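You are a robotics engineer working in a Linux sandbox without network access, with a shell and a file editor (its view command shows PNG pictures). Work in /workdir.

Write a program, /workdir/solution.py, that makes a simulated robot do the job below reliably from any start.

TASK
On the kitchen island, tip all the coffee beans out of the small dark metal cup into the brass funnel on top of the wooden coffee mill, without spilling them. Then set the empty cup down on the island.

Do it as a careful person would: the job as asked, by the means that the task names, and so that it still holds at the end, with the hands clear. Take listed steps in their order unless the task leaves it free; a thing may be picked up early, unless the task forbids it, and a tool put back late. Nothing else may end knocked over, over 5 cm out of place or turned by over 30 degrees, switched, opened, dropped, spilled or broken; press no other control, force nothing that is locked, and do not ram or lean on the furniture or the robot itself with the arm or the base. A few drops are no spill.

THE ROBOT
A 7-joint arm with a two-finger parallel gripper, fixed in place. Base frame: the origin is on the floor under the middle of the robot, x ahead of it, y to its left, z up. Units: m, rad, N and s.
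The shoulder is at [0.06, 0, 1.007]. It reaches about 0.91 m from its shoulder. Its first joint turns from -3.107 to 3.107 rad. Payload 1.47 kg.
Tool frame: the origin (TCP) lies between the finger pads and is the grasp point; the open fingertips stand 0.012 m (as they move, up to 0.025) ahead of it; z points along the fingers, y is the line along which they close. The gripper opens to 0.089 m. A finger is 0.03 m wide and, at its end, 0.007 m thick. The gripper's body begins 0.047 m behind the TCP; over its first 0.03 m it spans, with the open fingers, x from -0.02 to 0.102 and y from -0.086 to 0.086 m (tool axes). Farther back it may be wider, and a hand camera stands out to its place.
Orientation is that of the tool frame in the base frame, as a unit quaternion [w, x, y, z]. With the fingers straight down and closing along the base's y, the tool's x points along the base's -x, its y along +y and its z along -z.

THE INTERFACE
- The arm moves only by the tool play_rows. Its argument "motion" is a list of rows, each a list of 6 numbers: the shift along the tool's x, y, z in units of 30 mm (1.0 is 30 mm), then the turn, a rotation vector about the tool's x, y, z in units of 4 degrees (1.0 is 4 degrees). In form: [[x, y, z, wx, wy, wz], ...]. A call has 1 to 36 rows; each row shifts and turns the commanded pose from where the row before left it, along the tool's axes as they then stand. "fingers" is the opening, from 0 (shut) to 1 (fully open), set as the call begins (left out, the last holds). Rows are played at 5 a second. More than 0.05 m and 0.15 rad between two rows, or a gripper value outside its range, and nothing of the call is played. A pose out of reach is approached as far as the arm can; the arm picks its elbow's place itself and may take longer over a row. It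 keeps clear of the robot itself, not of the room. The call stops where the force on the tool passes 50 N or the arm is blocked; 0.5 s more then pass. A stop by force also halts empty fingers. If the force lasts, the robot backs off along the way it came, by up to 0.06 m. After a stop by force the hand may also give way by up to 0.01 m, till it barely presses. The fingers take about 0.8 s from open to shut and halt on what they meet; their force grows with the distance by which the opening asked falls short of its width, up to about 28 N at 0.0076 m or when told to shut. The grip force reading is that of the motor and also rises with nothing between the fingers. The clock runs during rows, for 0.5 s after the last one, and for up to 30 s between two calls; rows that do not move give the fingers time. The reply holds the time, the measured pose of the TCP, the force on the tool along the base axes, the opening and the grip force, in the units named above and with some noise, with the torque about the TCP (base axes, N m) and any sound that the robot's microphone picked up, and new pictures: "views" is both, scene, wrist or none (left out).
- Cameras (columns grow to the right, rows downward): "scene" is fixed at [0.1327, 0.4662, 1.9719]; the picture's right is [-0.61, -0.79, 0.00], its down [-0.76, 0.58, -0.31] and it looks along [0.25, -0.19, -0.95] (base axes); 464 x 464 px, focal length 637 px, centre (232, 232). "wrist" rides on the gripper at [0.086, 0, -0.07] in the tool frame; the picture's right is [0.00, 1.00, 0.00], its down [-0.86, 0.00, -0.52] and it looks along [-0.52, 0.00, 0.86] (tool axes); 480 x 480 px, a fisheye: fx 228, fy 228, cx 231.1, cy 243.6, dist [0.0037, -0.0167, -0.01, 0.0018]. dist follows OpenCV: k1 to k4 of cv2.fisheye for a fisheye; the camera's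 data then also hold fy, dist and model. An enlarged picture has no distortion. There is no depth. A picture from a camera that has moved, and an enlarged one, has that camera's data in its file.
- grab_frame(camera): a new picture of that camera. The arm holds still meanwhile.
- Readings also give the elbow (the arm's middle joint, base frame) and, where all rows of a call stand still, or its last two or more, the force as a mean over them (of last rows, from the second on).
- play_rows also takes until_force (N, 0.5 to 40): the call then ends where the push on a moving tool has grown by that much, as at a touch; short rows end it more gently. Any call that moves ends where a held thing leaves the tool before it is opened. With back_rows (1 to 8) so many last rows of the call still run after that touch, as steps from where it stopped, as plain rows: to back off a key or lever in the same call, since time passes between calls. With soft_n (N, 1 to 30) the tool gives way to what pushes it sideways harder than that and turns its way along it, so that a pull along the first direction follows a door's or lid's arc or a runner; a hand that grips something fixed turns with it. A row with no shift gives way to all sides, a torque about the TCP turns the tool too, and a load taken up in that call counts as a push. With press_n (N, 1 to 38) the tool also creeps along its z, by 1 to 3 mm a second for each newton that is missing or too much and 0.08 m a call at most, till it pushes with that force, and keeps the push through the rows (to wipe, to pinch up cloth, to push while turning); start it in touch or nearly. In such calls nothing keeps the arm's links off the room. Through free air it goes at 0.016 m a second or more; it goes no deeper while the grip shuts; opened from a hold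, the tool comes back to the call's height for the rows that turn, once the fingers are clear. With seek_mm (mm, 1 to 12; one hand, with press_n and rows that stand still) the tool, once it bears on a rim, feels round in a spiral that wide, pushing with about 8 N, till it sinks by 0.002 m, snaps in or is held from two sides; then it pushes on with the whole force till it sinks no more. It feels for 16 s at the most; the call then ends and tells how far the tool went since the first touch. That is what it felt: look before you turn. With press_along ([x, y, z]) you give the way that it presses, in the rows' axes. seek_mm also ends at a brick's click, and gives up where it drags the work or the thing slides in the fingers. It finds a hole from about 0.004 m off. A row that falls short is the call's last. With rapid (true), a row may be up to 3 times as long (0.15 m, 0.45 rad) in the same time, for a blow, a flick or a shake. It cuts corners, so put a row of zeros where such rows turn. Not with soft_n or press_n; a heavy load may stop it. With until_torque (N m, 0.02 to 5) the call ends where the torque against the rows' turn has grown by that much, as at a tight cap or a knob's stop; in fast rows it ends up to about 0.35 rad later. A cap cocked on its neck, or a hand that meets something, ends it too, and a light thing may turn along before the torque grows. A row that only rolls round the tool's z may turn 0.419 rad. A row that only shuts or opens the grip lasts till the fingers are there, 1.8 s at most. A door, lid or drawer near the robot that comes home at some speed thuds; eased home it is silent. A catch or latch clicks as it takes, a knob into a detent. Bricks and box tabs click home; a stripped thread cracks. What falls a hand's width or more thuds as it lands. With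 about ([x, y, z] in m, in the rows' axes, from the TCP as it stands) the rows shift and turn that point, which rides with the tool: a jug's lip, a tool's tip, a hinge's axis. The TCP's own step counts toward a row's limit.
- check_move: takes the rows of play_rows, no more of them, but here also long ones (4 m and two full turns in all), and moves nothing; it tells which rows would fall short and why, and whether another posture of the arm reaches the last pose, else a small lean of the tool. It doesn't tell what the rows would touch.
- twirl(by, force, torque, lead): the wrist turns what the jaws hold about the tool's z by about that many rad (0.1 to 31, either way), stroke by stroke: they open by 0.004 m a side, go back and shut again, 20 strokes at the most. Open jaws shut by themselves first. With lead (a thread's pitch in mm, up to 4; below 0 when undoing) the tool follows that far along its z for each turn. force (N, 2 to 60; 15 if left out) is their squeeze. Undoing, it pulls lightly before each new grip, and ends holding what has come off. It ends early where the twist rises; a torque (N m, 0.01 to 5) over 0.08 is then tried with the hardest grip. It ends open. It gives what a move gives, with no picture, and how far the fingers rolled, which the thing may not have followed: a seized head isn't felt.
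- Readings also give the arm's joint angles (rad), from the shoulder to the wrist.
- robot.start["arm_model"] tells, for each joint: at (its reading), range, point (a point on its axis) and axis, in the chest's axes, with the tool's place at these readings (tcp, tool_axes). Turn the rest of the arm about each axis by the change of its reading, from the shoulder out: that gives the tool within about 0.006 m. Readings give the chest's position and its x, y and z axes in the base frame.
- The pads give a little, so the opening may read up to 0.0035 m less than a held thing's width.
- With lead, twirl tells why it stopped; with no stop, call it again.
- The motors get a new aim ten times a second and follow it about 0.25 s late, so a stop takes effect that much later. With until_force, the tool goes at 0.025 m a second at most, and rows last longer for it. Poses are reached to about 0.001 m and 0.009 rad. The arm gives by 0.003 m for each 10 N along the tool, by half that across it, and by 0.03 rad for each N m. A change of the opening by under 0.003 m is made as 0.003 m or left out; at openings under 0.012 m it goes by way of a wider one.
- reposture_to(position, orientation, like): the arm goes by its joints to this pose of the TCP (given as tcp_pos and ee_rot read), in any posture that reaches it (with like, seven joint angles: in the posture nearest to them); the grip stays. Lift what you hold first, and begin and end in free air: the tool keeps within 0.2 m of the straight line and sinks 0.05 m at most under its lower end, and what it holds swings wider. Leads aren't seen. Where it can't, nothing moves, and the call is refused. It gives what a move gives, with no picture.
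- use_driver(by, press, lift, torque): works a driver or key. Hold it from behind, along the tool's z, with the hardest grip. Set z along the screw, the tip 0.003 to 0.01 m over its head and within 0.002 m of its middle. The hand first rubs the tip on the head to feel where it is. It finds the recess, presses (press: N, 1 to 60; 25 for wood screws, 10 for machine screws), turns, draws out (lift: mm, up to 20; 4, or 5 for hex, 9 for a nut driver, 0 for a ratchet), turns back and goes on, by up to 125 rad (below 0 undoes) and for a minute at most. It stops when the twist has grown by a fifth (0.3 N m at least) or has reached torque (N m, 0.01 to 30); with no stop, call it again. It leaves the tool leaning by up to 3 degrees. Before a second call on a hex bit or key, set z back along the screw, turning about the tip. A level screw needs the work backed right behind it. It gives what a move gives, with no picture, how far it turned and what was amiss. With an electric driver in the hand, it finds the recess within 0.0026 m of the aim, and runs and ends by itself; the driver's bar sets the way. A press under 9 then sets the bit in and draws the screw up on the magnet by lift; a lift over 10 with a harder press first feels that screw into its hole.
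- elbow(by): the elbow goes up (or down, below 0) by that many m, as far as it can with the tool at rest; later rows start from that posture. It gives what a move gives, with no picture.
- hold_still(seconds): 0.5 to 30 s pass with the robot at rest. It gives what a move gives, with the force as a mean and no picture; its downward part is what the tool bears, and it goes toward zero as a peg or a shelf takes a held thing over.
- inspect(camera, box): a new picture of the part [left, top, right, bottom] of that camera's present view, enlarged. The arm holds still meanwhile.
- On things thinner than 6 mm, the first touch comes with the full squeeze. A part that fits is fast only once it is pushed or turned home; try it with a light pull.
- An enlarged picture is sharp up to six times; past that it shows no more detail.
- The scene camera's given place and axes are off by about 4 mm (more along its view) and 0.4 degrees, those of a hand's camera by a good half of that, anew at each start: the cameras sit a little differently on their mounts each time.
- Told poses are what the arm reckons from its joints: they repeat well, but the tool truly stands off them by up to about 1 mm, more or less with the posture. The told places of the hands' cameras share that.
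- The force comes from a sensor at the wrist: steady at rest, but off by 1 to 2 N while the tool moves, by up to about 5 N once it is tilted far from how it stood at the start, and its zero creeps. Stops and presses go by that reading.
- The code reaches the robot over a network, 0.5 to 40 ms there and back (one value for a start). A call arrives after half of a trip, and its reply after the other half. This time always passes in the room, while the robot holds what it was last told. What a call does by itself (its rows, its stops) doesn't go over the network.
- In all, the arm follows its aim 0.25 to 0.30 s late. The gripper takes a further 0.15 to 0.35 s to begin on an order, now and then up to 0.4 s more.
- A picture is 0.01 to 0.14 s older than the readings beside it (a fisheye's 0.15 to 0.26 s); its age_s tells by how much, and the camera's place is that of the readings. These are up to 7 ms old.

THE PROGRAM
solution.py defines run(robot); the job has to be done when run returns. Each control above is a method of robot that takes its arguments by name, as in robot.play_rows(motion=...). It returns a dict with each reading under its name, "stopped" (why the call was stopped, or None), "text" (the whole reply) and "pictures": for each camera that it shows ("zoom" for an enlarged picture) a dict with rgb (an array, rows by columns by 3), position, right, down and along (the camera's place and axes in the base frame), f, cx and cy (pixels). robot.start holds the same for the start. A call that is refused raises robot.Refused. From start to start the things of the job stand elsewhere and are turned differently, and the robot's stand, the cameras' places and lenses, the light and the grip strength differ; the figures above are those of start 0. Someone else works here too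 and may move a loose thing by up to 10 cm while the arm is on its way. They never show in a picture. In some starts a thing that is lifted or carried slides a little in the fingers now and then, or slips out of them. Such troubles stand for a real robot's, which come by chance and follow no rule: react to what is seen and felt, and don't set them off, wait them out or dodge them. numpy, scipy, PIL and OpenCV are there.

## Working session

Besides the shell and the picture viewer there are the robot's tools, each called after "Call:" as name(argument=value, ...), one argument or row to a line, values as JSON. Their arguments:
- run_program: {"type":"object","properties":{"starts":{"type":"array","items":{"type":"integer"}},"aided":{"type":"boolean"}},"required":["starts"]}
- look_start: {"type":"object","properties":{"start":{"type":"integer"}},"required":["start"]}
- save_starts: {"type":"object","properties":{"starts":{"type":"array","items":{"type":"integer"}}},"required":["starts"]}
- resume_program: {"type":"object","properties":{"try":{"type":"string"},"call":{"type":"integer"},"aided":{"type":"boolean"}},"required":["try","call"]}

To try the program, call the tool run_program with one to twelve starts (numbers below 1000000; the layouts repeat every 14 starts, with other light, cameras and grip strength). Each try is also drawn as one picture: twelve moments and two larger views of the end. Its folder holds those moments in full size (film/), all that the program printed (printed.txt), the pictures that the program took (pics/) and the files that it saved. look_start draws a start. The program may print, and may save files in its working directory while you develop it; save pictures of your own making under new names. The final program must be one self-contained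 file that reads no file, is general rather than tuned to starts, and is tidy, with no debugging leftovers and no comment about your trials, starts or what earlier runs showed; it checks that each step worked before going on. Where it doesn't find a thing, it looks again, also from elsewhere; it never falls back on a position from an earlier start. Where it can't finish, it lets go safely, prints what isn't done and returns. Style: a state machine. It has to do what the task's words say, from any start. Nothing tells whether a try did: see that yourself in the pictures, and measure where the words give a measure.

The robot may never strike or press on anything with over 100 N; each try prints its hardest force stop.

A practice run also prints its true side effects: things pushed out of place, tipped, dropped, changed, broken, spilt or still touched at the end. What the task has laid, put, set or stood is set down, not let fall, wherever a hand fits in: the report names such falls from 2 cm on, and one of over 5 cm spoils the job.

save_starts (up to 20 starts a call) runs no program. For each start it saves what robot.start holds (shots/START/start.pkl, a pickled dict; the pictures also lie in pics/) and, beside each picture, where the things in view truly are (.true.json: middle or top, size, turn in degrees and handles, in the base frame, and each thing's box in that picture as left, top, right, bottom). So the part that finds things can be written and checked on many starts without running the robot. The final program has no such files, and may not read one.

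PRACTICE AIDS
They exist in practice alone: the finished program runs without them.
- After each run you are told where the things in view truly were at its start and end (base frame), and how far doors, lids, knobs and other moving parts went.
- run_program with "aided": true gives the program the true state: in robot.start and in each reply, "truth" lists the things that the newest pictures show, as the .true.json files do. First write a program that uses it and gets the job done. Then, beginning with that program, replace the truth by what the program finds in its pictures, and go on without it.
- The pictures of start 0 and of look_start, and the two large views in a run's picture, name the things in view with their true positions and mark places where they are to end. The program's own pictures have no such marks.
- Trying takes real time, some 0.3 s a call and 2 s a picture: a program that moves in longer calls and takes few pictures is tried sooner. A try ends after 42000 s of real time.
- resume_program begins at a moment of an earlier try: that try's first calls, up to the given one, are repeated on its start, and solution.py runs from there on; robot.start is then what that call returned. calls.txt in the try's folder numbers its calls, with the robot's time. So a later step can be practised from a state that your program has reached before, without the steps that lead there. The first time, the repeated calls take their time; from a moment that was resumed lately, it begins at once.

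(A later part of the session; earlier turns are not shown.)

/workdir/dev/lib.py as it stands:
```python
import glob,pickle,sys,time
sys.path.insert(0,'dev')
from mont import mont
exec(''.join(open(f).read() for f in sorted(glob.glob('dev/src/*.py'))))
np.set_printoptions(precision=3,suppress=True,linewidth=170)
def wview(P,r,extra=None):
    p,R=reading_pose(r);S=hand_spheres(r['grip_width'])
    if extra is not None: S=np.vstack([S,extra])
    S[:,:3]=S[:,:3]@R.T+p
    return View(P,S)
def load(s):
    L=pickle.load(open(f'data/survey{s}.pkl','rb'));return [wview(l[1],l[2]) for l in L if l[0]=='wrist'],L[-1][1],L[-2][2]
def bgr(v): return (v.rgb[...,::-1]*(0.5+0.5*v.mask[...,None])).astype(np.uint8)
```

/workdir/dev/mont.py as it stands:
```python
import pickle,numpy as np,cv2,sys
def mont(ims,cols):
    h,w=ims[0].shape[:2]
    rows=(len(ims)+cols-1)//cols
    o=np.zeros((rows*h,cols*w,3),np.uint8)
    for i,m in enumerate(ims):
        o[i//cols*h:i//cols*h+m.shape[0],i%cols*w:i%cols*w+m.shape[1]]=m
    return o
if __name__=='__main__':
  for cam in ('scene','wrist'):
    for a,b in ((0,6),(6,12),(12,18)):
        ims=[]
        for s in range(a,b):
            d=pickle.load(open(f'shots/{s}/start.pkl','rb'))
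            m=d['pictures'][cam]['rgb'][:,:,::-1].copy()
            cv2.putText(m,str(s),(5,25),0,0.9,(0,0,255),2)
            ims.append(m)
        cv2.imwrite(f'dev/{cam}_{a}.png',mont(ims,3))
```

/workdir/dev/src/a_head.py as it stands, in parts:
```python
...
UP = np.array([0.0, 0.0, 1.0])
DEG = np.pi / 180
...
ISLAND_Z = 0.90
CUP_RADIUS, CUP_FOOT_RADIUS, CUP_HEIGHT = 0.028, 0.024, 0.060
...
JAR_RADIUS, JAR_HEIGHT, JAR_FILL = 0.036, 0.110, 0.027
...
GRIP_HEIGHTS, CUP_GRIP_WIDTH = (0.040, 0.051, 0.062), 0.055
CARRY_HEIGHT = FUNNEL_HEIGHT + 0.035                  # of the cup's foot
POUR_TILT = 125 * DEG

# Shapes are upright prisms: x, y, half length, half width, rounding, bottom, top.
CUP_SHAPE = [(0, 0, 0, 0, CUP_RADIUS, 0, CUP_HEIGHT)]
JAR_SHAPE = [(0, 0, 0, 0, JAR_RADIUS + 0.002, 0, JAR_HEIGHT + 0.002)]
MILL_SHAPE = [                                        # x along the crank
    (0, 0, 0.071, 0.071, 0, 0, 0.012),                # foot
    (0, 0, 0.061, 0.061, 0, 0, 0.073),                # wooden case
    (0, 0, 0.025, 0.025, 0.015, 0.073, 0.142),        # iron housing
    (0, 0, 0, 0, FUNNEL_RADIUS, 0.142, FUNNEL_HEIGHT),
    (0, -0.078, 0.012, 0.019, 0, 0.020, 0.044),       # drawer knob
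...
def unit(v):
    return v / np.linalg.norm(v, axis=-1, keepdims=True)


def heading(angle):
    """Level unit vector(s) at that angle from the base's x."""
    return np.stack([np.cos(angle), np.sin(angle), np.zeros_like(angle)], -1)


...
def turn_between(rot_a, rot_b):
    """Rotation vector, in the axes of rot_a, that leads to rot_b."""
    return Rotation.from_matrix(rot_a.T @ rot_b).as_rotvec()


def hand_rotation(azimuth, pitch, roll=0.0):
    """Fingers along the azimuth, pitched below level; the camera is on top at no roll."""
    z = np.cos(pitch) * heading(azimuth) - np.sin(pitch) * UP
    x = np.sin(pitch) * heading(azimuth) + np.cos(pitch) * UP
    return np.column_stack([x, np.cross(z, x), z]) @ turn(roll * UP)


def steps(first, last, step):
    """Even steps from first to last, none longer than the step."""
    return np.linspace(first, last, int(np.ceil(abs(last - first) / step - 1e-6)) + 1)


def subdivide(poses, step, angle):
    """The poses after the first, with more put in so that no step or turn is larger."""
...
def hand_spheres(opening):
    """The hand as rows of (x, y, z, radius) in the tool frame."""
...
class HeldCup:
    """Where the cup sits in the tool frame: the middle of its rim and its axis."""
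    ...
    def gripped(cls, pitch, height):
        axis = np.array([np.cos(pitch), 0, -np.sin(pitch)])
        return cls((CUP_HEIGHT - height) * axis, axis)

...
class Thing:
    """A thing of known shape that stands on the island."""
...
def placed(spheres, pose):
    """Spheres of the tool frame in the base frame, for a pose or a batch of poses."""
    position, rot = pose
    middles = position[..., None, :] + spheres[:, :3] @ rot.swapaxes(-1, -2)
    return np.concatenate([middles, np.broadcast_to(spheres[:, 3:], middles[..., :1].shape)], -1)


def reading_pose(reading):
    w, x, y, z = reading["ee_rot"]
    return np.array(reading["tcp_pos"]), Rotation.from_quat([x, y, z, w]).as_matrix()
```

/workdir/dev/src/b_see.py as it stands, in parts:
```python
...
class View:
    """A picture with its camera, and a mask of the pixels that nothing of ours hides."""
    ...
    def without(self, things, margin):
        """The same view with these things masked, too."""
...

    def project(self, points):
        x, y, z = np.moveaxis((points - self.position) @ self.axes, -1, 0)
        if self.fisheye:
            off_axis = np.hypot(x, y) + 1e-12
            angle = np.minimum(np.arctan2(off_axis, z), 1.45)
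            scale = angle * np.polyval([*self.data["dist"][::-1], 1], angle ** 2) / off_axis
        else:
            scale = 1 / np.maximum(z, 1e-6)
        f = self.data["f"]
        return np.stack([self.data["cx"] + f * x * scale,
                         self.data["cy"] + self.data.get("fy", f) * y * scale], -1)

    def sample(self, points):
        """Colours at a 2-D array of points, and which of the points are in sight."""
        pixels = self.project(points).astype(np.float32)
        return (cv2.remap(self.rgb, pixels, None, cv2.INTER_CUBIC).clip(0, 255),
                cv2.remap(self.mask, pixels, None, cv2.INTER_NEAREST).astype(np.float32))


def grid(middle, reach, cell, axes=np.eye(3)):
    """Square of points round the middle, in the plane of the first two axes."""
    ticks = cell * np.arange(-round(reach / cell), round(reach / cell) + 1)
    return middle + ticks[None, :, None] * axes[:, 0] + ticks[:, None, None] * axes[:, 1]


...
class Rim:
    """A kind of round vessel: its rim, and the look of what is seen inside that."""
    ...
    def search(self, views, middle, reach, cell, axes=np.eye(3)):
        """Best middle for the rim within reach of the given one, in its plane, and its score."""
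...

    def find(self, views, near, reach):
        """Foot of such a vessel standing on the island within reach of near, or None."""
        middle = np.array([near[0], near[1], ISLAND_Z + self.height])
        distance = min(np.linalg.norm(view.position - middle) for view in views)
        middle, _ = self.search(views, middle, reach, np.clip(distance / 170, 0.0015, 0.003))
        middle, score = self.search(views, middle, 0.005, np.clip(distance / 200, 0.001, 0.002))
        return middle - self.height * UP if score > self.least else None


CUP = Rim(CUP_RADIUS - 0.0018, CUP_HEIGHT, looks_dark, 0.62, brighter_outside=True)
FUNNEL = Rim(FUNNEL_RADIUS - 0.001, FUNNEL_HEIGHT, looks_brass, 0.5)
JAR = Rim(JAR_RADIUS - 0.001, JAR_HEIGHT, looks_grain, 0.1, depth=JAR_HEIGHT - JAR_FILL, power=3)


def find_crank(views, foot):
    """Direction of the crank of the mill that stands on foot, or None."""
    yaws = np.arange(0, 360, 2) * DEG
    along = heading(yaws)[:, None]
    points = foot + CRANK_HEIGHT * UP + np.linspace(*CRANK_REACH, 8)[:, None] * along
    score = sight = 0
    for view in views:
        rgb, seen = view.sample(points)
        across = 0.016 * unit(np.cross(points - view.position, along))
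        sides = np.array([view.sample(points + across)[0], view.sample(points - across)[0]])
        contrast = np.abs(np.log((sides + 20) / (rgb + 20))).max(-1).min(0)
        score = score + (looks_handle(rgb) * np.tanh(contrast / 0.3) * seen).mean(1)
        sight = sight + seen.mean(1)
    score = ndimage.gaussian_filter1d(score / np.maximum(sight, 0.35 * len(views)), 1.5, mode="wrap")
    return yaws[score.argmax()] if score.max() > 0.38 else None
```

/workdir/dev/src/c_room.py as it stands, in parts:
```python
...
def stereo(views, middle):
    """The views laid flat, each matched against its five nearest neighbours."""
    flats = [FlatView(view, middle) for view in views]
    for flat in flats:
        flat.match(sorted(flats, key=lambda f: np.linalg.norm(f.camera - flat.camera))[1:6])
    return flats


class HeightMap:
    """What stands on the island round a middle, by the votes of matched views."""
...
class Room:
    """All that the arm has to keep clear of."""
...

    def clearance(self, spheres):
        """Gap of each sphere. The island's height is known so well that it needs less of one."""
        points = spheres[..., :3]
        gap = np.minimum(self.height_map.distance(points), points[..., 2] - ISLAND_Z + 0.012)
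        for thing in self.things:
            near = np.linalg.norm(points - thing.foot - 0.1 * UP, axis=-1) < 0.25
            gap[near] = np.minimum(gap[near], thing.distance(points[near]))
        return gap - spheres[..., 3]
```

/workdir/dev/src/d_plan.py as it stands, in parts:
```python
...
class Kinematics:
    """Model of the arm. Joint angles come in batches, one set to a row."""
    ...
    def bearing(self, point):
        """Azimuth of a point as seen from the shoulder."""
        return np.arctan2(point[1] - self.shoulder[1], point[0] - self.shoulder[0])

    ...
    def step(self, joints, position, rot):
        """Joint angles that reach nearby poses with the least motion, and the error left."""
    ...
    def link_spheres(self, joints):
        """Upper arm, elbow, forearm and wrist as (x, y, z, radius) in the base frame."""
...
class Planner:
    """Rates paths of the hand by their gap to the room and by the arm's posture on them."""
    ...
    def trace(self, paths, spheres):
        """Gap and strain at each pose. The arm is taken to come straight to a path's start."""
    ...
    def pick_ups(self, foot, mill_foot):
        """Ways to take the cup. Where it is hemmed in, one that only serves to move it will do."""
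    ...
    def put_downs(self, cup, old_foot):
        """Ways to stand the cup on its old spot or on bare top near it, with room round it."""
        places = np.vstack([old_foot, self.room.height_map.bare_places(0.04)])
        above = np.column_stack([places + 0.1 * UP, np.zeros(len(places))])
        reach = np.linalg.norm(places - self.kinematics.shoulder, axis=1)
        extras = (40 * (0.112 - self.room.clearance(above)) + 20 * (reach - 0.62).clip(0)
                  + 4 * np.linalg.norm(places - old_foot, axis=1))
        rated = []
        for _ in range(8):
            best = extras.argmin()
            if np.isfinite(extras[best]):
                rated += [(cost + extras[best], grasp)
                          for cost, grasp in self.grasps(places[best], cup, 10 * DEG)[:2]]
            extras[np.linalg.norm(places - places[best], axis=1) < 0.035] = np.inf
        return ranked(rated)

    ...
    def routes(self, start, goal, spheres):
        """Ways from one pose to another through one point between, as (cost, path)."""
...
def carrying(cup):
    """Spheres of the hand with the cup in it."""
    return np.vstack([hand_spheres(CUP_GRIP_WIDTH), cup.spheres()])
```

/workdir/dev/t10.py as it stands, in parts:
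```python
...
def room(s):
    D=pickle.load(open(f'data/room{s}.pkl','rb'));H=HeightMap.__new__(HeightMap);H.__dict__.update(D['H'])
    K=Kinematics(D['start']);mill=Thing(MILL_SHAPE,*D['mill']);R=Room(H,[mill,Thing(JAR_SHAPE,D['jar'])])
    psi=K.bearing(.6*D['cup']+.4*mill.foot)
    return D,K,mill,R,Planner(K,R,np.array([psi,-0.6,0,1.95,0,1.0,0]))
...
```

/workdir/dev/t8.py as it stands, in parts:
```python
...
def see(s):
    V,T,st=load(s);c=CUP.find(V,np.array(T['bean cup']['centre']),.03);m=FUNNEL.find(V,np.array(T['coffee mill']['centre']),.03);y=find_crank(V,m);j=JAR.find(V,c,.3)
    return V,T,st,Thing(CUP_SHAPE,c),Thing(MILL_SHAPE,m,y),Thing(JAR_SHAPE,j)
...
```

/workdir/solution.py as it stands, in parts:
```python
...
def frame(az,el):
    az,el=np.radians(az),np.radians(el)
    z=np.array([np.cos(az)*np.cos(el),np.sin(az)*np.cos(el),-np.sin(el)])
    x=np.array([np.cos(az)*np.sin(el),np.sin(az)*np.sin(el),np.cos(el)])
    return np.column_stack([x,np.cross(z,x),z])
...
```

```bash
cd /workdir; sed -i 's/+ 4 \* np.linalg.norm(places - old_foot, axis=1))/+ 10 * np.linalg.norm(places - old_foot, axis=1))/' dev/src/d_plan.py
cat >> dev/src/b_see.py <<'E'


def find_held_cup(view, cup):
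    """The cup as it now sits between the fingers, or None. The view is in the tool frame."""
    found = [RIM_ALONE.search([view], cup.rim + shift * cup.axis, 0.014, 0.0008, cup.axes)
             for shift in steps(-0.02, 0.01, 0.0015)]
    rim, score = max(found, key=lambda pair: pair[1])
    return HeldCup(rim * [1, 0, 1], cup.axis) if score > RIM_ALONE.least else None


def bean_area(view, cup):
    """Area of the dark specks on the bottom of a held cup. The view is in the tool frame."""
    cell = 0.0005
    bottom = cup.rim - (CUP_HEIGHT - 0.005) * cup.axis
    points = grid(bottom, 0.035, cell, cup.axes)
    grey = cv2.GaussianBlur(np.log(view.sample(points)[0].mean(2) + 8), (0, 0), 1.5)
    kernel = cv2.getStructuringElement(cv2.MORPH_ELLIPSE, (41, 41))
    specks = cv2.morphologyEx(grey, cv2.MORPH_BLACKHAT, kernel) > 0.3
    specks = ndimage.binary_opening(specks, iterations=3)
    return specks[np.linalg.norm(points - bottom, axis=-1) < CUP_FOOT_RADIUS].sum() * cell ** 2
E
python3 - <<'E'
b=open('/workdir/dev/src/b_see.py').read()
b=b.replace("JAR = Rim(JAR_RADIUS - 0.001, JAR_HEIGHT, looks_grain, 0.1,","RIM_ALONE = Rim(CUP.radius, CUP_HEIGHT, lambda rgb: 1, 0.45, brighter_outside=True)\nJAR = Rim(JAR_RADIUS - 0.001, JAR_HEIGHT, looks_grain, 0.19,")
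b=b.replace('''    def project(self, points):''','''    def seen_from(self, pose):
        """The same view in the frame of that pose."""
        view = copy.copy(self)
        view.position, view.axes = (self.position - pose[0]) @ pose[1], pose[1].T @ self.axes
        return view

    def project(self, points):''')
b=b.replace('''    def find(self, views, near, reach):''','''    def in_sight(self, view, foot):
        """Whether a view looks down on most of the rim of a vessel that stands on foot."""
        middle = foot + self.height * UP
        rim = middle + self.radius * heading(np.arange(24) * 15 * DEG)
        return unit(view.position - middle)[2] > 0.45 and view.sample(rim[None])[1].mean() > 0.7

    def find(self, views, near, reach):''')
open('/workdir/dev/src/b_see.py','w').write(b)
E
cat > dev/src/e_arm.py <<'E'


# ---------------------------------------------------------------------------- moving

class Trouble(Exception):
    """A step did not go as planned."""


class Arm:
    """Moves the robot along poses and takes its pictures."""

    ROW_UNITS = np.array([0.03] * 3 + [4 * DEG] * 3)
    STILL = [[0.0] * 6]

    def __init__(self, robot):
        self.robot, self.reading = robot, robot.start
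        self.kinematics = Kinematics(robot.start)
        self.cup = None    # the cup in the fingers

    @property
    def pose(self):
        return reading_pose(self.reading)

    @property
    def joints(self):
        return np.array(self.reading["joint angles"])

    @property
    def opening(self):
        return self.reading["grip_width"]

    def spheres(self):
        return carrying(self.cup) if self.cup else hand_spheres(self.opening)

    def grips_cup(self):
        return abs(self.opening - CUP_GRIP_WIDTH) < 0.006

    def rows(self, poses):
        poses = [self.pose] + poses
        return [(np.r_[(p1 - p0) @ r0, turn_between(r0, r1)] / self.ROW_UNITS).tolist()
                for (p0, r0), (p1, r1) in zip(poses, poses[1:])]

    def can_follow(self, path):
        """Whether the robot itself holds the path to be in reach."""
        picks = np.unique(np.linspace(0, len(path) - 1, 30).round().astype(int))
        reply = self.robot.check_move(motion=self.rows([path[i] for i in picks]))
        return "every row is in reach" in reply["text"]

    def follow(self, path, step=0.025, angle=5 * DEG, touch=None):
        """Go along a path. With touch (N), stop at a push that great and tell if there was one."""
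        poses = subdivide([self.pose] + path, step, angle)
        options = {"until_force": touch} if touch else {}
        for first in range(0, len(poses), 30):
            part = poses[first:first + 30]
            self.reading = self.robot.play_rows(motion=self.rows(part), **options)
            if self.cup and not self.grips_cup():
                self.cup = None
                raise Trouble("the cup slipped from the fingers")
            if self.reading["stopped"]:
                if touch:
                    return True
                raise Trouble(f"the arm was stopped: {self.reading['stopped']}")
            position, rot = self.pose
            if (np.linalg.norm(position - part[-1][0]) > 0.008
                    or np.linalg.norm(turn_between(rot, part[-1][1])) > 4 * DEG):
                raise Trouble("the arm fell short of its aim")
        return False

    def set_fingers(self, opening):
        self.reading = self.robot.play_rows(motion=self.STILL * 3, fingers=min(opening / 0.089, 1))

    def rest(self, seconds):
        self.reading = self.robot.hold_still(seconds=seconds)

    def glide(self, joints):
        """Go to a posture along the way that the joints would take by turning evenly."""
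        way = np.linspace(self.joints, joints, 20)[1:]
        self.follow([self.kinematics.pose(posture) for posture in way], 0.04, 7 * DEG)

    def swing(self, joints):
        """Go to a posture by the joints, or glide there if the robot refuses."""
        position, rot = self.kinematics.pose(joints)
        x, y, z, w = Rotation.from_matrix(rot).as_quat().tolist()
        try:
            self.reading = self.robot.reposture_to(
                position=position.tolist(), orientation=[w, x, y, z], like=list(map(float, joints)))
        except self.robot.Refused:
            self.glide(joints)

    def look(self, camera="wrist"):
        """A new view from that camera, with the arm and what it holds masked out."""
        self.reading = self.robot.play_rows(motion=self.STILL, views=camera)
        return self.view(camera, self.spheres())

    def view(self, camera, spheres):
        hidden_by = placed(spheres, self.pose)
        if camera == "scene":
            hidden_by = np.vstack([hidden_by, self.kinematics.link_spheres(self.joints[None])[0]])
        return View(self.reading["pictures"][camera], hidden_by)

    def look_at_hand(self):
        """A new view from the hand's camera, in the tool frame, with the cup left unmasked."""
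        self.reading = self.robot.play_rows(motion=self.STILL, views="wrist")
        return self.view("wrist", hand_spheres(self.opening)).seen_from(self.pose)
E
cat > dev/src/f_job.py <<'E'


# ---------------------------------------------------------------------------- the job

class Job:
    """The state machine. Each state is a method that returns the next state."""

    MOST_TROUBLES, MOST_GRASPS, MOST_POURS = 8, 5, 3
    MOVED = 0.015    # a thing found farther off than this has been moved

    def __init__(self, robot):
        self.arm = Arm(robot)
        self.bearing = self.room = self.mill = self.cup_foot = self.grasp = None
        self.mill_in_scene = None
        self.way_out = []    # leads the hand from among the things up into free air
        self.troubles = self.grasps = self.pours = 0
        self.emptied = self.standing = False

    def run(self):
        state = self.prepare
        while state:
            try:
                state = state()
            except (Trouble, self.arm.robot.Refused) as trouble:
                print(f"{state.__name__}: {trouble}")
                self.troubles += 1
                state = self.recover if self.troubles <= self.MOST_TROUBLES else self.give_up()
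        if not self.emptied:
            print("Not done: the cup was not seen to be emptied into the funnel.")
        if not self.standing:
            print("Not done: the cup was not seen standing on the island at the end.")

    # States

    def prepare(self):
        """Take a first bearing from the scene camera and fold the arm, its camera on top."""
        view = self.arm.view("scene", self.arm.spheres())
        along = view.axes[:, 2]
        aim = view.position + along * (ISLAND_Z - view.position[2]) / along[2]
        found = [rim.find([view], aim, 0.5) for rim in (CUP, FUNNEL)]
        feet = [foot for foot in found if foot is not None] or [aim]
        self.bearing = self.arm.kinematics.bearing(np.mean(feet, 0))
        first = min(self.bearing + SURVEY_SPREAD, 1.2)
        self.arm.swing([first, -0.1, 0, 1.1, 0, 2.14, self.arm.joints[6]])
        self.arm.swing([first, -0.1, 0, 1.1, 0, 2.14, 0])
        self.arm.glide([first, -0.74, 0, 2.06, 0, 1.04, 0])
        return self.survey

    def survey(self):
        """Find the mill, the cup and all that stands round them."""
        for shift in (0, -30 * DEG, 25 * DEG):
            views = self.sweep(self.bearing + shift)
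            ahead = self.arm.kinematics.shoulder + 0.6 * heading(self.bearing + shift)
            mill = find_mill(views, ahead, 0.45)
            if mill is None:
                continue
            if self.arm.cup:
                self.room.things[0] = self.mill = mill
                break
            cup_foot = CUP.find([view.without([mill], 0.003) for view in views], ahead, 0.45)
            if cup_foot is not None:
                self.mill, self.cup_foot = mill, cup_foot
                self.room = map_room(views, mill, cup_foot)
                break
        else:
            raise Trouble("the mill or the cup was not found")
        self.bearing = self.arm.kinematics.bearing((self.cup_foot + self.mill.foot) / 2)
        self.mill_in_scene = FUNNEL.find([self.arm.look("scene")], self.mill.foot, 0.025)
        if not self.arm.cup:
            self.standing = True
            return self.withdraw if self.emptied else self.approach
        return self.set_down if self.emptied else self.aim

    def approach(self):
        """Bring the open fingers down round the cup, watching for things that have moved."""
        self.grasps += 1
        if self.grasps > self.MOST_GRASPS:
            return self.give_up()
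        self.grasp = self.go_to_best(self.planner().pick_ups(self.cup_foot, self.mill.foot))
        self.arm.set_fingers(self.grasp.opening)
        heights = (CARRY_HEIGHT, 0.14, 0.06, 0.0)
        for height, lower in zip(heights, heights[1:]):
            view = self.arm.look()
            self.watch_mill(view)
            foot = CUP.find([view], self.grasp.foot, 0.03)
            if foot is None or np.linalg.norm(foot - self.grasp.foot) > self.MOVED:
                raise Trouble("the cup is no longer where it was")
            self.room.shift(foot - self.grasp.foot)
            self.cup_foot, self.grasp = foot, self.grasp._replace(foot=foot)
            if self.descend(height, lower, touch=5):
                raise Trouble("the hand met something on its way to the cup")
        return self.grip

    def grip(self):
        if CUP.find([self.arm.look()], self.cup_foot, 0.008) is None:
            raise Trouble("the cup is not between the fingers")
        self.arm.set_fingers(0)
        self.arm.rest(0.5)
        if not self.arm.grips_cup():
            raise Trouble("the fingers did not shut on the cup")
        self.arm.cup, self.standing = self.grasp.cup, False
        return self.lift

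    def lift(self):
        self.watch_mill(self.arm.look())
        self.leave()
        self.measure_cup()
        return self.aim

    def aim(self):
        """Carry the cup over the funnel, or set it down for a better grip."""
        pours = self.planner().pours(self.mill.foot, self.arm.cup)
        if not pours or pours[0][0] > 10:
            return self.set_down
        self.tipping = self.go_to_best(pours)
        return self.pour

    def pour(self):
        """Tip the cup in stages, checking on the funnel before any bean can run."""
        pour = self.tipping
        tilts = (0, 40 * DEG, 62 * DEG)
        for before, tilt in zip(tilts, tilts[1:]):
            self.way_out = pour.path(tilt, 0)
            self.arm.follow(pour.path(before, tilt, 3 * DEG), 0.015, 3.5 * DEG)
            foot = FUNNEL.find([self.arm.look()], self.mill.foot, 0.03)
            if foot is None or np.linalg.norm(foot - self.mill.foot) > self.MOVED:
                raise Trouble("the funnel is no longer where it was")
            self.mill.foot = foot
            pour = pour._replace(foot=foot, cup=self.measure_cup())
        last = POUR_TILT + 6 * DEG * self.pours
        self.pours += 1
        self.way_out = pour.path(last, 0, 4 * DEG)
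        self.arm.follow(pour.path(tilts[-1], last, 1 * DEG), 0.01, 3 * DEG)
        self.arm.rest(1.5)
        self.leave()
        return self.check_empty

    def check_empty(self):
        self.measure_cup()
        self.emptied = bean_area(self.arm.look_at_hand(), self.arm.cup) < 2e-5
        if self.emptied or self.pours >= self.MOST_POURS:
            return self.set_down
        return self.aim

    def set_down(self):
        """Lower the cup until it stands, let go and see that it stays."""
        self.grasp = self.go_to_best(self.planner().put_downs(self.arm.cup, self.cup_foot))
        self.watch_mill(self.arm.look())
        self.grasp = self.grasp._replace(cup=self.measure_cup())
        if self.descend(CARRY_HEIGHT, 0.02, touch=5):
            raise Trouble("the cup met something on its way down")
        self.touch_down()
        self.release()
        self.cup_foot = self.grasp.foot
        self.arm.follow(self.grasp.path(0, 0.07))
        self.way_out = self.grasp.path(0.07, CARRY_HEIGHT)
        self.standing = RIM_ALONE.find([self.arm.look()], self.cup_foot, 0.012) is not None
        if not self.standing:
            raise Trouble("the cup is not seen standing where it was put")
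        self.leave()
        return self.withdraw if self.emptied or self.pours >= self.MOST_POURS else self.survey

    def withdraw(self):
        self.travel(self.survey_poses(self.bearing)[2])

    def recover(self):
        """Get into free air with whatever is held, then look at everything anew."""
        if not self.arm.cup:
            self.arm.set_fingers(self.grasp.opening if self.grasp else 0.089)
        self.leave()
        return self.survey

    def give_up(self):
        """Stand the cup back where the hand last stood on the island, and back off."""
        try:
            self.leave()
            if self.arm.cup:
                self.grasp = self.grasp._replace(cup=self.arm.cup)
                self.travel(self.grasp.pose(CARRY_HEIGHT))
                self.descend(CARRY_HEIGHT, -0.01, touch=4)
                self.release()
                self.leave()
        except (Trouble, self.arm.robot.Refused) as trouble:
            print(f"give_up: {trouble}")

    # Steps that the states share

    def planner(self):
        return Planner(self.arm.kinematics, self.room, self.arm.joints)

    def survey_poses(self, bearing):
        pitch = self.arm.cup.pitch if self.arm.cup else 45 * DEG
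        shoulder = self.arm.kinematics.shoulder * [1, 1, 0]
        return [(shoulder + radius * heading(azimuth) + (ISLAND_Z + height) * UP,
                 hand_rotation(azimuth, pitch))
                for radius, height, way in ((0.38, 0.40, 1), (0.45, 0.37, -1))
                for azimuth in bearing + way * SURVEY_SPREAD * np.linspace(1, -1, 5)]

    def sweep(self, bearing):
        """Views from two arcs high over the near side of the things."""
        poses = self.survey_poses(min(bearing, 70 * DEG))
        if self.room:
            self.travel(poses[2])
        views = []
        for pose in poses:
            self.arm.follow([pose], 0.035, 6 * DEG)
            views.append(self.arm.look())
        return views

    def travel(self, goal):
        for _, path in self.planner().routes(self.arm.pose, goal, self.arm.spheres())[:10]:
            if self.arm.can_follow(path):
                self.arm.follow(path)
                return
        raise Trouble("no free way was found")

    def go_to_best(self, rated):
        """Go to the start of the best plan (a grasp or a pour) that can be carried out."""
        for _, plan in rated[:12]:
            path = plan.path()
            for _, route in self.planner().routes(self.arm.pose, path[0], self.arm.spheres())[:2]:
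                if self.arm.can_follow(route + path):
                    self.arm.follow(route)
                    return plan
        raise Trouble("no plan is within reach and clear of other things")

    def descend(self, height, lower, touch):
        """Go down the grasp's way, and tell if anything was met."""
        met = self.arm.follow(self.grasp.path(height, lower), 0.015, touch=touch)
        reached = self.arm.pose[0][2] - self.grasp.pose()[0][2]
        self.way_out = self.grasp.path(min(reached, CARRY_HEIGHT), CARRY_HEIGHT)
        return met

    def touch_down(self):
        """Lower the cup until the island is felt at the height where it should be."""
        height = 0.02
        for _ in range(3):
            met = self.descend(height, -0.012, touch=3)
            height = self.arm.pose[0][2] - self.grasp.pose()[0][2]
            if met and height < 0.008:
                return
        raise Trouble("the island was not felt under the cup")

    def release(self):
        self.arm.cup = None
        self.arm.set_fingers(self.grasp.opening)
        self.arm.rest(0.5)

    def leave(self):
        """Follow the way out from its pose that is nearest to the hand's."""
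        if self.way_out:
            position, rot = self.arm.pose
            misses = [np.linalg.norm(p - position) + 0.1 * np.linalg.norm(turn_between(r, rot))
                      for p, r in self.way_out]
            self.arm.follow(self.way_out[int(np.argmin(misses)):], 0.018, 5 * DEG)
            self.way_out = []

    def measure_cup(self):
        """See how the cup sits in the fingers, as it may have slid."""
        cup = find_held_cup(self.arm.look_at_hand(), self.arm.cup)
        if cup is None:
            raise Trouble("the cup is not seen between the fingers")
        self.arm.cup = cup
        return cup

    def watch_mill(self, view):
        """Raise a trouble if a camera that has the funnel's place in sight misses it there."""
        foot = self.mill.foot
        if not FUNNEL.in_sight(view, foot):
            if self.mill_in_scene is None:
                return
            view, foot = self.arm.look("scene"), self.mill_in_scene
        if FUNNEL.in_sight(view, foot) and FUNNEL.find([view], foot, self.MOVED) is None:
            raise Trouble("the mill is no longer where it was")


def run(robot):
    Job(robot).run()
E
python3 - <<'E'
a=open('/workdir/dev/src/a_head.py').read()
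a=a.replace("POUR_TILT = 125 * DEG\n","POUR_TILT = 125 * DEG\nSURVEY_SPREAD = 24 * DEG\n")
open('/workdir/dev/src/a_head.py','w').write(a)
b=open('/workdir/dev/src/b_see.py').read()
b=b.replace('''def find_crank(views, foot):
    """Direction of the crank of the mill that stands on foot, or None."""
''','''def find_mill(views, near, reach):
    """The mill, by its funnel and the handle of its crank, or None."""
    foot = FUNNEL.find(views, near, reach)
    if foot is None:
        return None
''').replace("return yaws[score.argmax()] if score.max() > 0.38 else None","return Thing(MILL_SHAPE, foot, yaws[score.argmax()]) if score.max() > 0.38 else None")
open('/workdir/dev/src/b_see.py','w').write(b)
c=open('/workdir/dev/src/c_room.py').read()
c=c.replace('''    def clearance(self, spheres):''','''    def shift(self, by):
        """Move it all, to make up for an error of the survey that a closer look has shown."""
        self.height_map.points = self.height_map.points + by
        for thing in self.things:
            thing.foot = thing.foot + by

    def clearance(self, spheres):''')
c+='''

def map_room(views, mill, cup_foot):
    """The room round the mill and the cup. Stereo does not see glass, so a jar is sought, too."""
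    middle = (mill.foot + cup_foot) / 2
    known = [mill, Thing(CUP_SHAPE, cup_foot)]
    height_map = HeightMap(stereo([view.without(known, 0.008) for view in views], middle), middle)
    jar_foot = JAR.find([view.without([mill], 0.003) for view in views], cup_foot, 0.3)
    return Room(height_map, [mill] + ([] if jar_foot is None else [Thing(JAR_SHAPE, jar_foot)]))
'''
open('/workdir/dev/src/c_room.py','w').write(c)
E
cat > dev/debug.py <<'E'


# ---- debugging hooks (development build only)
import pickle, time
np.set_printoptions(precision=3, suppress=True, linewidth=170)
LOG = []
def _wrap(cls, name, after):
    f = getattr(cls, name)
    def g(self, *a, **k):
        r = f(self, *a, **k); after(self, r, *a, **k); return r
    g.__name__ = name
    setattr(cls, name, g)
_out = open('debug.txt', 'w')
def dbg(*a): print(*a, file=_out, flush=True)
def _state(name):
    f = getattr(Job, name)
    def g(self):
        dbg('==', name, 't', self.arm.reading['t'], 'q', self.arm.joints); return f(self)
    g.__name__ = name
    setattr(Job, name, g)
for _n in 'prepare survey approach grip lift aim pour check_empty set_down withdraw recover give_up'.split(): _state(_n)
def _truth(reading):
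    return {t['name']: t for t in reading.get('truth', [])}
def _best(self, plan, rated):
    K = self.arm.kinematics; i = [p is plan for _, p in rated].index(True)
    sp = hand_spheres(plan.opening) if isinstance(plan, Grasp) else carrying(plan.cup)
    gap, st = self.planner().trace([plan.path()], sp)
    dbg('   plan', type(plan).__name__, 'rank', i, 'cost %.2f foot' % rated[i][0], plan.foot, 'e %.0f rim %.3f az %+.0f' % (plan.cup.pitch / DEG, plan.cup.rim @ plan.cup.axis, (plan.azimuth - K.bearing(plan.foot)) / DEG), plan[3:], 'gap %.3f strain %.2f' % (gap.min(), st.max()))
_wrap(Job, 'go_to_best', _best)
_follow = Arm.follow
def _f(self, path, *a, **k):
    q = self.joints[None]
    for p, r in subdivide([self.pose] + path, 0.02, 0.08): q, _ = self.kinematics.step(q, p[None], r[None])
    try: return _follow(self, path, *a, **k)
    finally:
        d = np.abs(q[0] - self.joints).max(); r = self.reading
        if d > 0.1 or r['stopped']: dbg('   follow dq %.2f' % d, 'pred', q[0], 'got', self.joints, r['stopped'], r['force'], r['tcp_pos'])
Arm.follow = _f
_cf = Arm.can_follow
def _c(self, path):
    ok = _cf(self, path)
    if not ok:
        picks = np.unique(np.linspace(0, len(path) - 1, 30).round().astype(int))
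        dbg('   refused', self.robot.check_move(motion=self.rows([path[i] for i in picks]))['text'][:260])
    return ok
Arm.can_follow = _c
_search = Rim.search
def _s(self, *a, **k):
    r = _search(self, *a, **k); self.last = r; return r
Rim.search = _s
def _find(self, r, views, near, reach):
    name = {id(CUP): 'cup', id(FUNNEL): 'funnel', id(JAR): 'jar', id(RIM_ALONE): 'rim'}[id(self)]
    dbg('   find', name, len(views), 'fish' if views[0].fisheye else 'scene', None if r is None else r[:2].round(4).tolist(), 'score %.2f' % self.last[1])
_wrap(Rim, 'find', _find)
_fh = find_held_cup
def find_held_cup(view, cup):
    r = _fh(view, cup); dbg('   held', None if r is None else ((r.rim - cup.rim) @ cup.axes * 1000).round(1), 'depth', None if r is None else round(r.rim @ r.axis, 4)); return r
_ba = bean_area
def bean_area(view, cup):
    r = _ba(view, cup); dbg('   beans mm2 %.0f' % (r * 1e6)); return r
def _hand(self, view): LOG.append(('hand', self.reading, self.cup.rim, self.cup.axis, JOB.pours))
_wrap(Arm, 'look_at_hand', _hand)
def run(robot):
    global JOB
    JOB = Job(robot)
    try: JOB.run()
    finally: pickle.dump(LOG, open('log.pkl', 'wb'))
E
cat > dev/build.sh <<'E'
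cd /workdir; cat dev/src/*.py > solution.py; [ "$1" = debug ] && cat dev/debug.py >> solution.py; python3 -m py_compile solution.py && wc -l solution.py; rm -rf __pycache__
E
sh dev/build.sh debug; sed -i "s/m=FUNNEL.find(V,np.array(T\['coffee mill'\]\['centre'\]),.03);y=find_crank(V,m)/M=find_mill(V,np.array(T['coffee mill']['centre']),.03);m,y=M.foot,M.yaw/" dev/t8.py
cat > dev/t13.py <<'E'
exec(open('dev/lib.py').read())
L=pickle.load(open('runs/010_start6/log.pkl','rb'));W=[l for l in L if l[0]=='wrist'];H=HeldCup.gripped(45*DEG,.04)
for w in W[1:]:
    v=wview(*w[1:]).seen_from(reading_pose(w[2]));t=time.time()
    found=[RIM_ALONE.search([v], H.rim + shift * H.axis, 0.014, 0.0008, H.axes) for shift in steps(-0.02, 0.01, 0.0015)]
    rim,sc=max(found,key=lambda p:p[1])
    print((rim-H.rim)@H.axes*1000,round(sc,2),np.array([f[1] for f in found]).round(2)[8:],round(bean_area(v,H)*1e6),round(time.time()-t,2))
E
python3 dev/t13.py
```

```text
1223 solution.py
[ 1.6  3.2 -0.5] 1.0 [0.47 0.49 0.63 0.8  0.98 1.   0.99 0.96 0.85 0.77 0.71 0.62 0.56] 802 0.17
[ 1.6  2.4 -0.5] 0.99 [0.48 0.48 0.55 0.79 0.96 0.99 0.94 0.81 0.72 0.67 0.63 0.62 0.58] 882 0.16
[0.8 2.4 1. ] 0.99 [0.49 0.49 0.61 0.81 0.96 0.99 0.99 0.99 0.94 0.85 0.79 0.69 0.65] 750 0.16
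[ 1.6  3.2 -0.5] 0.99 [0.47 0.47 0.63 0.81 0.96 0.99 0.98 0.9  0.79 0.73 0.7  0.65 0.6 ] 1153 0.16
[0.8 2.4 1. ] 0.91 [0.46 0.43 0.51 0.72 0.86 0.9  0.91 0.86 0.74 0.67 0.58 0.59 0.58] 1042 0.16
[1.6 3.2 1. ] 0.97 [0.46 0.46 0.48 0.65 0.84 0.95 0.97 0.94 0.75 0.7  0.65 0.66 0.63] 1037 0.16
[1.6 3.2 1. ] 0.98 [0.45 0.47 0.47 0.56 0.73 0.91 0.98 0.91 0.86 0.74 0.69 0.66 0.58] 431 0.16
[1.6 3.2 1. ] 0.39 [0.37 0.36 0.36 0.36 0.35 0.36 0.39 0.33 0.33 0.33 0.32 0.31 0.35] 61 0.16
[ 8.8  0.8 -9.5] 0.18 [0.18 0.18 0.18 0.17 0.18 0.17 0.17 0.17 0.16 0.16 0.15 0.15 0.15] 0 0.16
[0.8 2.4 1. ] 0.93 [0.46 0.46 0.47 0.62 0.8  0.9  0.93 0.92 0.8  0.74 0.67 0.65 0.58] 388 0.16
```

```bash
cd /workdir; wc -l dev/src/* dev/debug.py; cat > dev/t13.py <<'E'
exec(open('dev/lib.py').read())
L=pickle.load(open('runs/010_start6/log.pkl','rb'));W=[l for l in L if l[0]=='wrist'];H=HeldCup.gripped(45*DEG,.04)
ims=[]
for w in (W[2],W[6],W[7],W[10]):
    v=wview(*w[1:]).seen_from(reading_pose(w[2]));c=find_held_cup(v,H)
    pts=grid(c.rim-.055*c.axis,.05,.00028,c.axes);rgb=v.sample(pts)[0];print(rgb[150:210,150:210].mean((0,1)))
    ims.append((rgb[...,::-1]*2.5).clip(0,255).astype(np.uint8))
cv2.imwrite('dev/m.png',mont(ims,4))
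E
python3 dev/t13.py
```

```text
  196 dev/src/a_head.py
  207 dev/src/b_see.py
  150 dev/src/c_room.py
  221 dev/src/d_plan.py
  104 dev/src/e_arm.py
  278 dev/src/f_job.py
   67 dev/debug.py
 1223 total
[26.085 18.149 14.375]
[13.184  9.468  6.78 ]
[61.28  42.778 26.502]
[72.733 56.106 38.687]
```

View /workdir/dev/m.png

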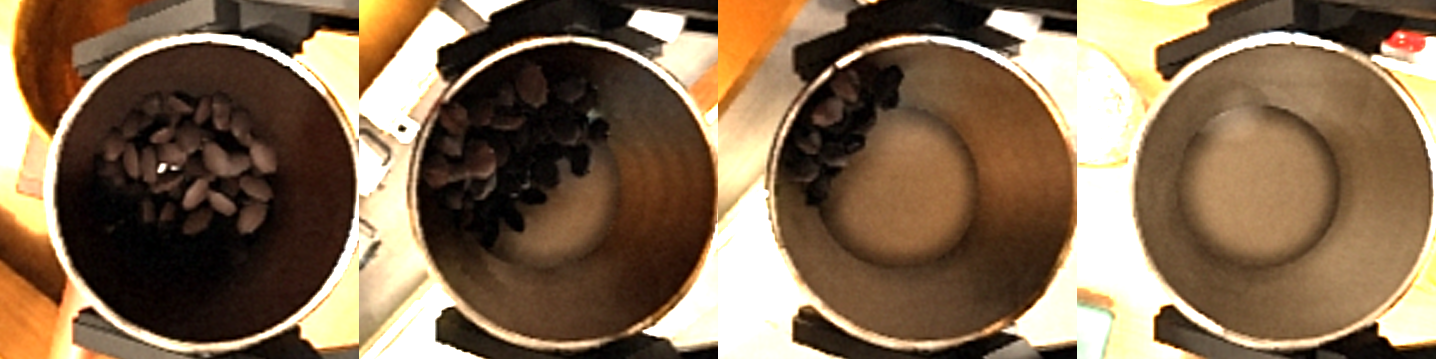

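```bash
cd /workdir; sed -i 's/cv2.MORPH_BLACKHAT, kernel) > 0.3/cv2.MORPH_BLACKHAT, kernel) > 0.65/' dev/src/b_see.py; sh dev/build.sh debug
```

```text
1223 solution.py
```

Call:
run_program(
  starts=[6,2],
)

```text
start 6: the program ran to its end; ended at 204 s after 98 calls; force stops 0; side effects: none; picture: runs/016_start6/film.png
truly, at the start (base frame, m): bean cup middle [0.2, 0.532, 0.93], turned 96.0 degrees; coffee mill middle [0.403, 0.433, 0.998], turned -25.0 degrees; strawberry middle [0.015, 0.4, 0.919], turned 100.0 degrees; strawberry middle [0.059, 0.43, 0.919], turned 110.0 degrees
truly, at the end (base frame, m): bean cup middle [0.134, 0.491, 0.93], turned 108.0 degrees; coffee mill middle [0.403, 0.433, 0.998], turned -25.0 degrees; mill crank middle [0.488, 0.394, 1.053], turned to -0.0 degrees (shut 0.0, open 360.0); sponge middle [0.2, 0.4, 0.916]; soda maker head middle [0.372, 0.717, 1.328], slid to 0.0005 (shut 0.0, open 0.131); mill drawer middle [0.394, 0.414, 0.931], slid to 0.0 (shut 0.0, open 0.075); gas cylinder middle [0.38, 0.638, 1.047], turned -90.0 degrees; strawberry middle [0.059, 0.43, 0.919], turned 110.0 degrees; strawberry middle [0.015, 0.4, 0.919], turned 100.0 degrees
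truly, parts that move: mill crank turns from 0 (shut) to 360 (open) degrees: -0 at the start, -0 to -0 on the way, -0 at the end; soda maker head slides from 0 (shut) to 131 (open) mm: 0.5 at the start, 0.5 to 0.5 on the way, 0.5 at the end; mill drawer slides from 0 (shut) to 75 (open) mm: 0 at the start, 0 to 0 on the way, 0 at the end; kitchen scale tare button slides from 0 (shut) to 2 (open) mm: -0 at the start, -0 to -0 on the way, -0 at the end
set_down: the mill is no longer where it was

start 2: the program ran to its end; ended at 175 s after 71 calls; force stops 0; side effects: none; picture: runs/016_start2/film.png
truly, at the start (base frame, m): bean cup middle [0.552, 0.206, 0.93], turned -55.0 degrees; coffee mill middle [0.573, 0.041, 0.998], turned 53.0 degrees
truly, at the end (base frame, m): bean cup middle [0.55, 0.202, 0.93], turned -47.0 degrees; coffee mill middle [0.573, 0.041, 0.998], turned 53.0 degrees; mill crank middle [0.63, 0.116, 1.053], turned to -0.0 degrees (shut 0.0, open 360.0); sponge middle [0.46, 0.177, 0.916]; mill drawer middle [0.59, 0.028, 0.931], slid to 0.0 (shut 0.0, open 0.075); soda maker head middle [0.805, 0.279, 1.328], slid to 0.0005 (shut 0.0, open 0.131); strawberry middle [0.381, 0.298, 0.919], turned 65.0 degrees; gas cylinder middle [0.755, 0.218, 1.047], turned -135.0 degrees
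truly, parts that move: mill crank turns from 0 (shut) to 360 (open) degrees: -0 at the start, -0 to -0 on the way, -0 at the end; soda maker head slides from 0 (shut) to 131 (open) mm: 0.5 at the start, 0.5 to 0.5 on the way, 0.5 at the end; mill drawer slides from 0 (shut) to 75 (open) mm: 0 at the start, 0 to 0 on the way, 0 at the end; kitchen scale tare button slides from 0 (shut) to 2 (open) mm: -0 at the start, -0 to -0 on the way, -0 at the end
```

```bash
cd /workdir; cat runs/016_start6/debug.txt runs/016_start2/debug.txt | cut -c1-250
```

```text
== prepare t 0.0 q [ 0.595  0.401  1.995  0.752 -0.607  2.47  -1.018]
   find cup 1 scene [0.2055, 0.5255] score 0.93
   find funnel 1 scene [0.4065, 0.4275] score 0.86
== survey t 9.5 q [ 1.04  -0.744  0.082  2.058  0.126  1.049 -0.096]
   find funnel 10 fish [0.4059, 0.4327] score 0.77
   find cup 10 fish [0.203, 0.5332] score 0.93
   find jar 10 fish [0.1828, 0.632] score 0.42
   find funnel 1 scene [0.4059, 0.4287] score 0.84
== approach t 57.8 q [ 1.229 -0.574  0.188  2.033  0.204  0.901 -0.148]
   plan Grasp rank 0 cost 3.94 foot [0.203 0.533 0.9  ] e 49 rim 0.020 az +0 (0.086, array([0., 0., 0.])) gap 0.033 strain 0.01
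   find funnel 1 fish [0.4039, 0.4312] score 0.74
   find cup 1 fish [0.203, 0.5332] score 0.98
   find funnel 1 scene [0.4079, 0.4267] score 0.86
   find cup 1 fish [0.203, 0.5317] score 0.98
   find funnel 1 scene [0.4079, 0.4267] score 0.84
   find cup 1 fish [0.203, 0.5307] score 0.99
   follow dq 0.13 pred [ 1.044  0.021  0.254  2.458 -0.049 -0.053  0.038] got [ 1.07   0.023  0.25   2.457  0.084 -0.051 -0.077] None [0.7, -1.2, 0.9] [0.2033, 0.5305, 0.9397]
== grip t 85.0 q [ 1.07   0.023  0.25   2.457  0.084 -0.051 -0.077]
   find cup 1 fish [0.203, 0.5307] score 0.99
== lift t 88.7 q [ 1.07   0.021  0.248  2.459  0.079 -0.054 -0.073]
   find funnel 1 scene [0.4079, 0.4267] score 0.83
   held [-0.8  0.  -0.5] depth 0.0195
== aim t 94.9 q [ 1.117 -0.246  0.169  2.025  0.082  0.649 -0.063]
   plan Pour rank 0 cost 3.61 foot [0.406 0.43  0.9  ] e 49 rim 0.019 az +48 (np.float64(-0.5585053606381855), 0.006) gap 0.017 strain 0.78
== pour t 98.1 q [ 1.155 -0.218 -0.389  1.901  0.567  1.077 -1.147]
   find funnel 1 fish [0.4054, 0.4312] score 0.82
   held [ 0.8  0.  -0.5] depth 0.019
   find funnel 1 fish [0.4024, 0.4297] score 0.78
   held [0. 0. 1.] depth 0.02
   follow dq 0.11 pred [ 1.084 -0.219 -0.32   1.909  0.583  1.076 -1.161] got [ 1.192 -0.232 -0.41   1.916  0.55   1.056 -1.138] None [1.4, -1.4, 0.5] [0.3587, 0.4145, 1.17]
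== check_empty t 140.7 q [ 1.192 -0.232 -0.41   1.916  0.55   1.056 -1.138]
   held [ 0.   0.  -0.5] depth 0.0195
   beans mm2 0
== set_down t 142.3 q [ 1.192 -0.232 -0.408  1.915  0.548  1.056 -1.136]
   plan Grasp rank 0 cost 1.75 foot [0.134 0.49  0.9  ] e 49 rim 0.019 az +5 (0.086, array([0., 0., 0.])) gap 0.028 strain 0.07
   find funnel 1 scene None score 0.39
== recover t 148.1 q [ 1.168 -0.435  0.188  2.176  0.271  0.696 -0.284]
== survey t 148.1 q [ 1.168 -0.435  0.188  2.176  0.271  0.696 -0.284]
   find funnel 10 fish [0.4065, 0.4323] score 0.53
   find funnel 1 scene None score 0.40
== set_down t 177.0 q [ 1.169 -0.536  0.229  1.958  0.23   1.    -0.159]
   plan Grasp rank 0 cost 1.75 foot [0.134 0.49  0.9  ] e 49 rim 0.019 az +5 (0.086, array([0., 0., 0.])) gap 0.028 strain 0.07
   held [-0.8  0.   1. ] depth 0.0205
   follow dq 0.22 pred [ 1.753 -0.097 -0.178  2.559  1.01  -0.069 -0.968] got [ 1.569 -0.134 -0.028  2.583  0.794 -0.037 -0.768] stopped in row 4: the force on the tool changed by as much as was asked; the commanded pose now lies on the row's line, a
   find rim 1 fish [0.1375, 0.4909] score 0.97
== withdraw t 201.0 q [ 1.127 -0.443  0.223  2.183  0.297  0.695 -0.3  ]
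== prepare t 0.0 q [-0.695 -0.222  0.183  1.047  0.056  2.313  2.66 ]
   find cup 1 scene [0.5581, 0.2085] score 0.95
   find funnel 1 scene [0.5781, 0.0435] score 0.86
== survey t 10.7 q [ 0.632 -0.738  0.016  2.058  0.021  1.044 -0.014]
   find funnel 10 fish [0.5752, 0.0421] score 0.70
   find cup 10 fish [0.5537, 0.2075] score 0.92
   find jar 10 fish [0.6095, 0.3551] score 0.40
   find funnel 1 scene [0.5782, 0.0441] score 0.84
== approach t 59.1 q [ 0.644 -0.567  0.012  2.047  0.017  0.876 -0.014]
   plan Grasp rank 0 cost 4.61 foot [0.554 0.207 0.9  ] e 49 rim 0.020 az -35 (0.086, array([0., 0., 0.])) gap 0.027 strain 0.42
   find funnel 1 fish [0.5737, 0.0436] score 0.78
   find cup 1 fish [0.5537, 0.2056] score 0.93
   find funnel 1 scene [0.5782, 0.0441] score 0.84
   find cup 1 fish [0.5525, 0.2056] score 0.95
   find funnel 1 scene [0.5782, 0.0441] score 0.85
   find cup 1 fish [0.5525, 0.2046] score 0.97
== grip t 88.9 q [ 0.072  0.003  0.407  2.304 -1.087  0.496  1.588]
   find cup 1 fish [0.553, 0.2046] score 0.93
== lift t 92.7 q [ 0.07   0.002  0.407  2.306 -1.086  0.494  1.587]
   find funnel 1 scene [0.5782, 0.0441] score 0.85
   held [-0.8  0.  -2. ] depth 0.018
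== aim t 99.0 q [ 0.159 -0.213  0.354  1.923 -0.494  0.918  0.941]
   plan Pour rank 0 cost 3.54 foot [0.574 0.039 0.9  ] e 49 rim 0.018 az -48 (np.float64(0.5585053606381855), 0.006) gap 0.017 strain 0.72
== pour t 102.2 q [-0.03  -0.332  0.25   2.009 -0.571  1.091  1.162]
   find funnel 1 fish [0.5741, 0.0387] score 0.89
   held [ 0.8  0.  -0.5] depth 0.0175
   find funnel 1 fish [0.5756, 0.0412] score 0.69
   held [ 0.   0.  -0.5] depth 0.017
== check_empty t 145.0 q [ 0.012 -0.314  0.22   1.991 -0.585  1.103  1.168]
   held [-0.8  0.   1. ] depth 0.018
   beans mm2 0
== set_down t 146.7 q [ 0.012 -0.314  0.22   1.991 -0.585  1.103  1.168]
   plan Grasp rank 0 cost 2.11 foot [0.553 0.205 0.9  ] e 49 rim 0.018 az -25 (0.086, array([0., 0., 0.])) gap 0.024 strain 0.33
   find funnel 1 fish [0.5741, 0.0427] score 0.64
   held [0. 0. 1.] depth 0.019
   follow dq 0.05 pred [ 0.054  0.005  0.345  2.351 -1.186  0.309  1.51 ] got [ 0.054 -0.024  0.342  2.36  -1.136  0.302  1.464] stopped in row 4: the force on the tool changed by as much as was asked; the commanded pose now lies on the row's line, a
   find rim 1 fish [0.5525, 0.2016] score 0.71
== withdraw t 171.7 q [ 0.218 -0.26   0.251  1.995 -0.386  0.799  0.71 ]
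```

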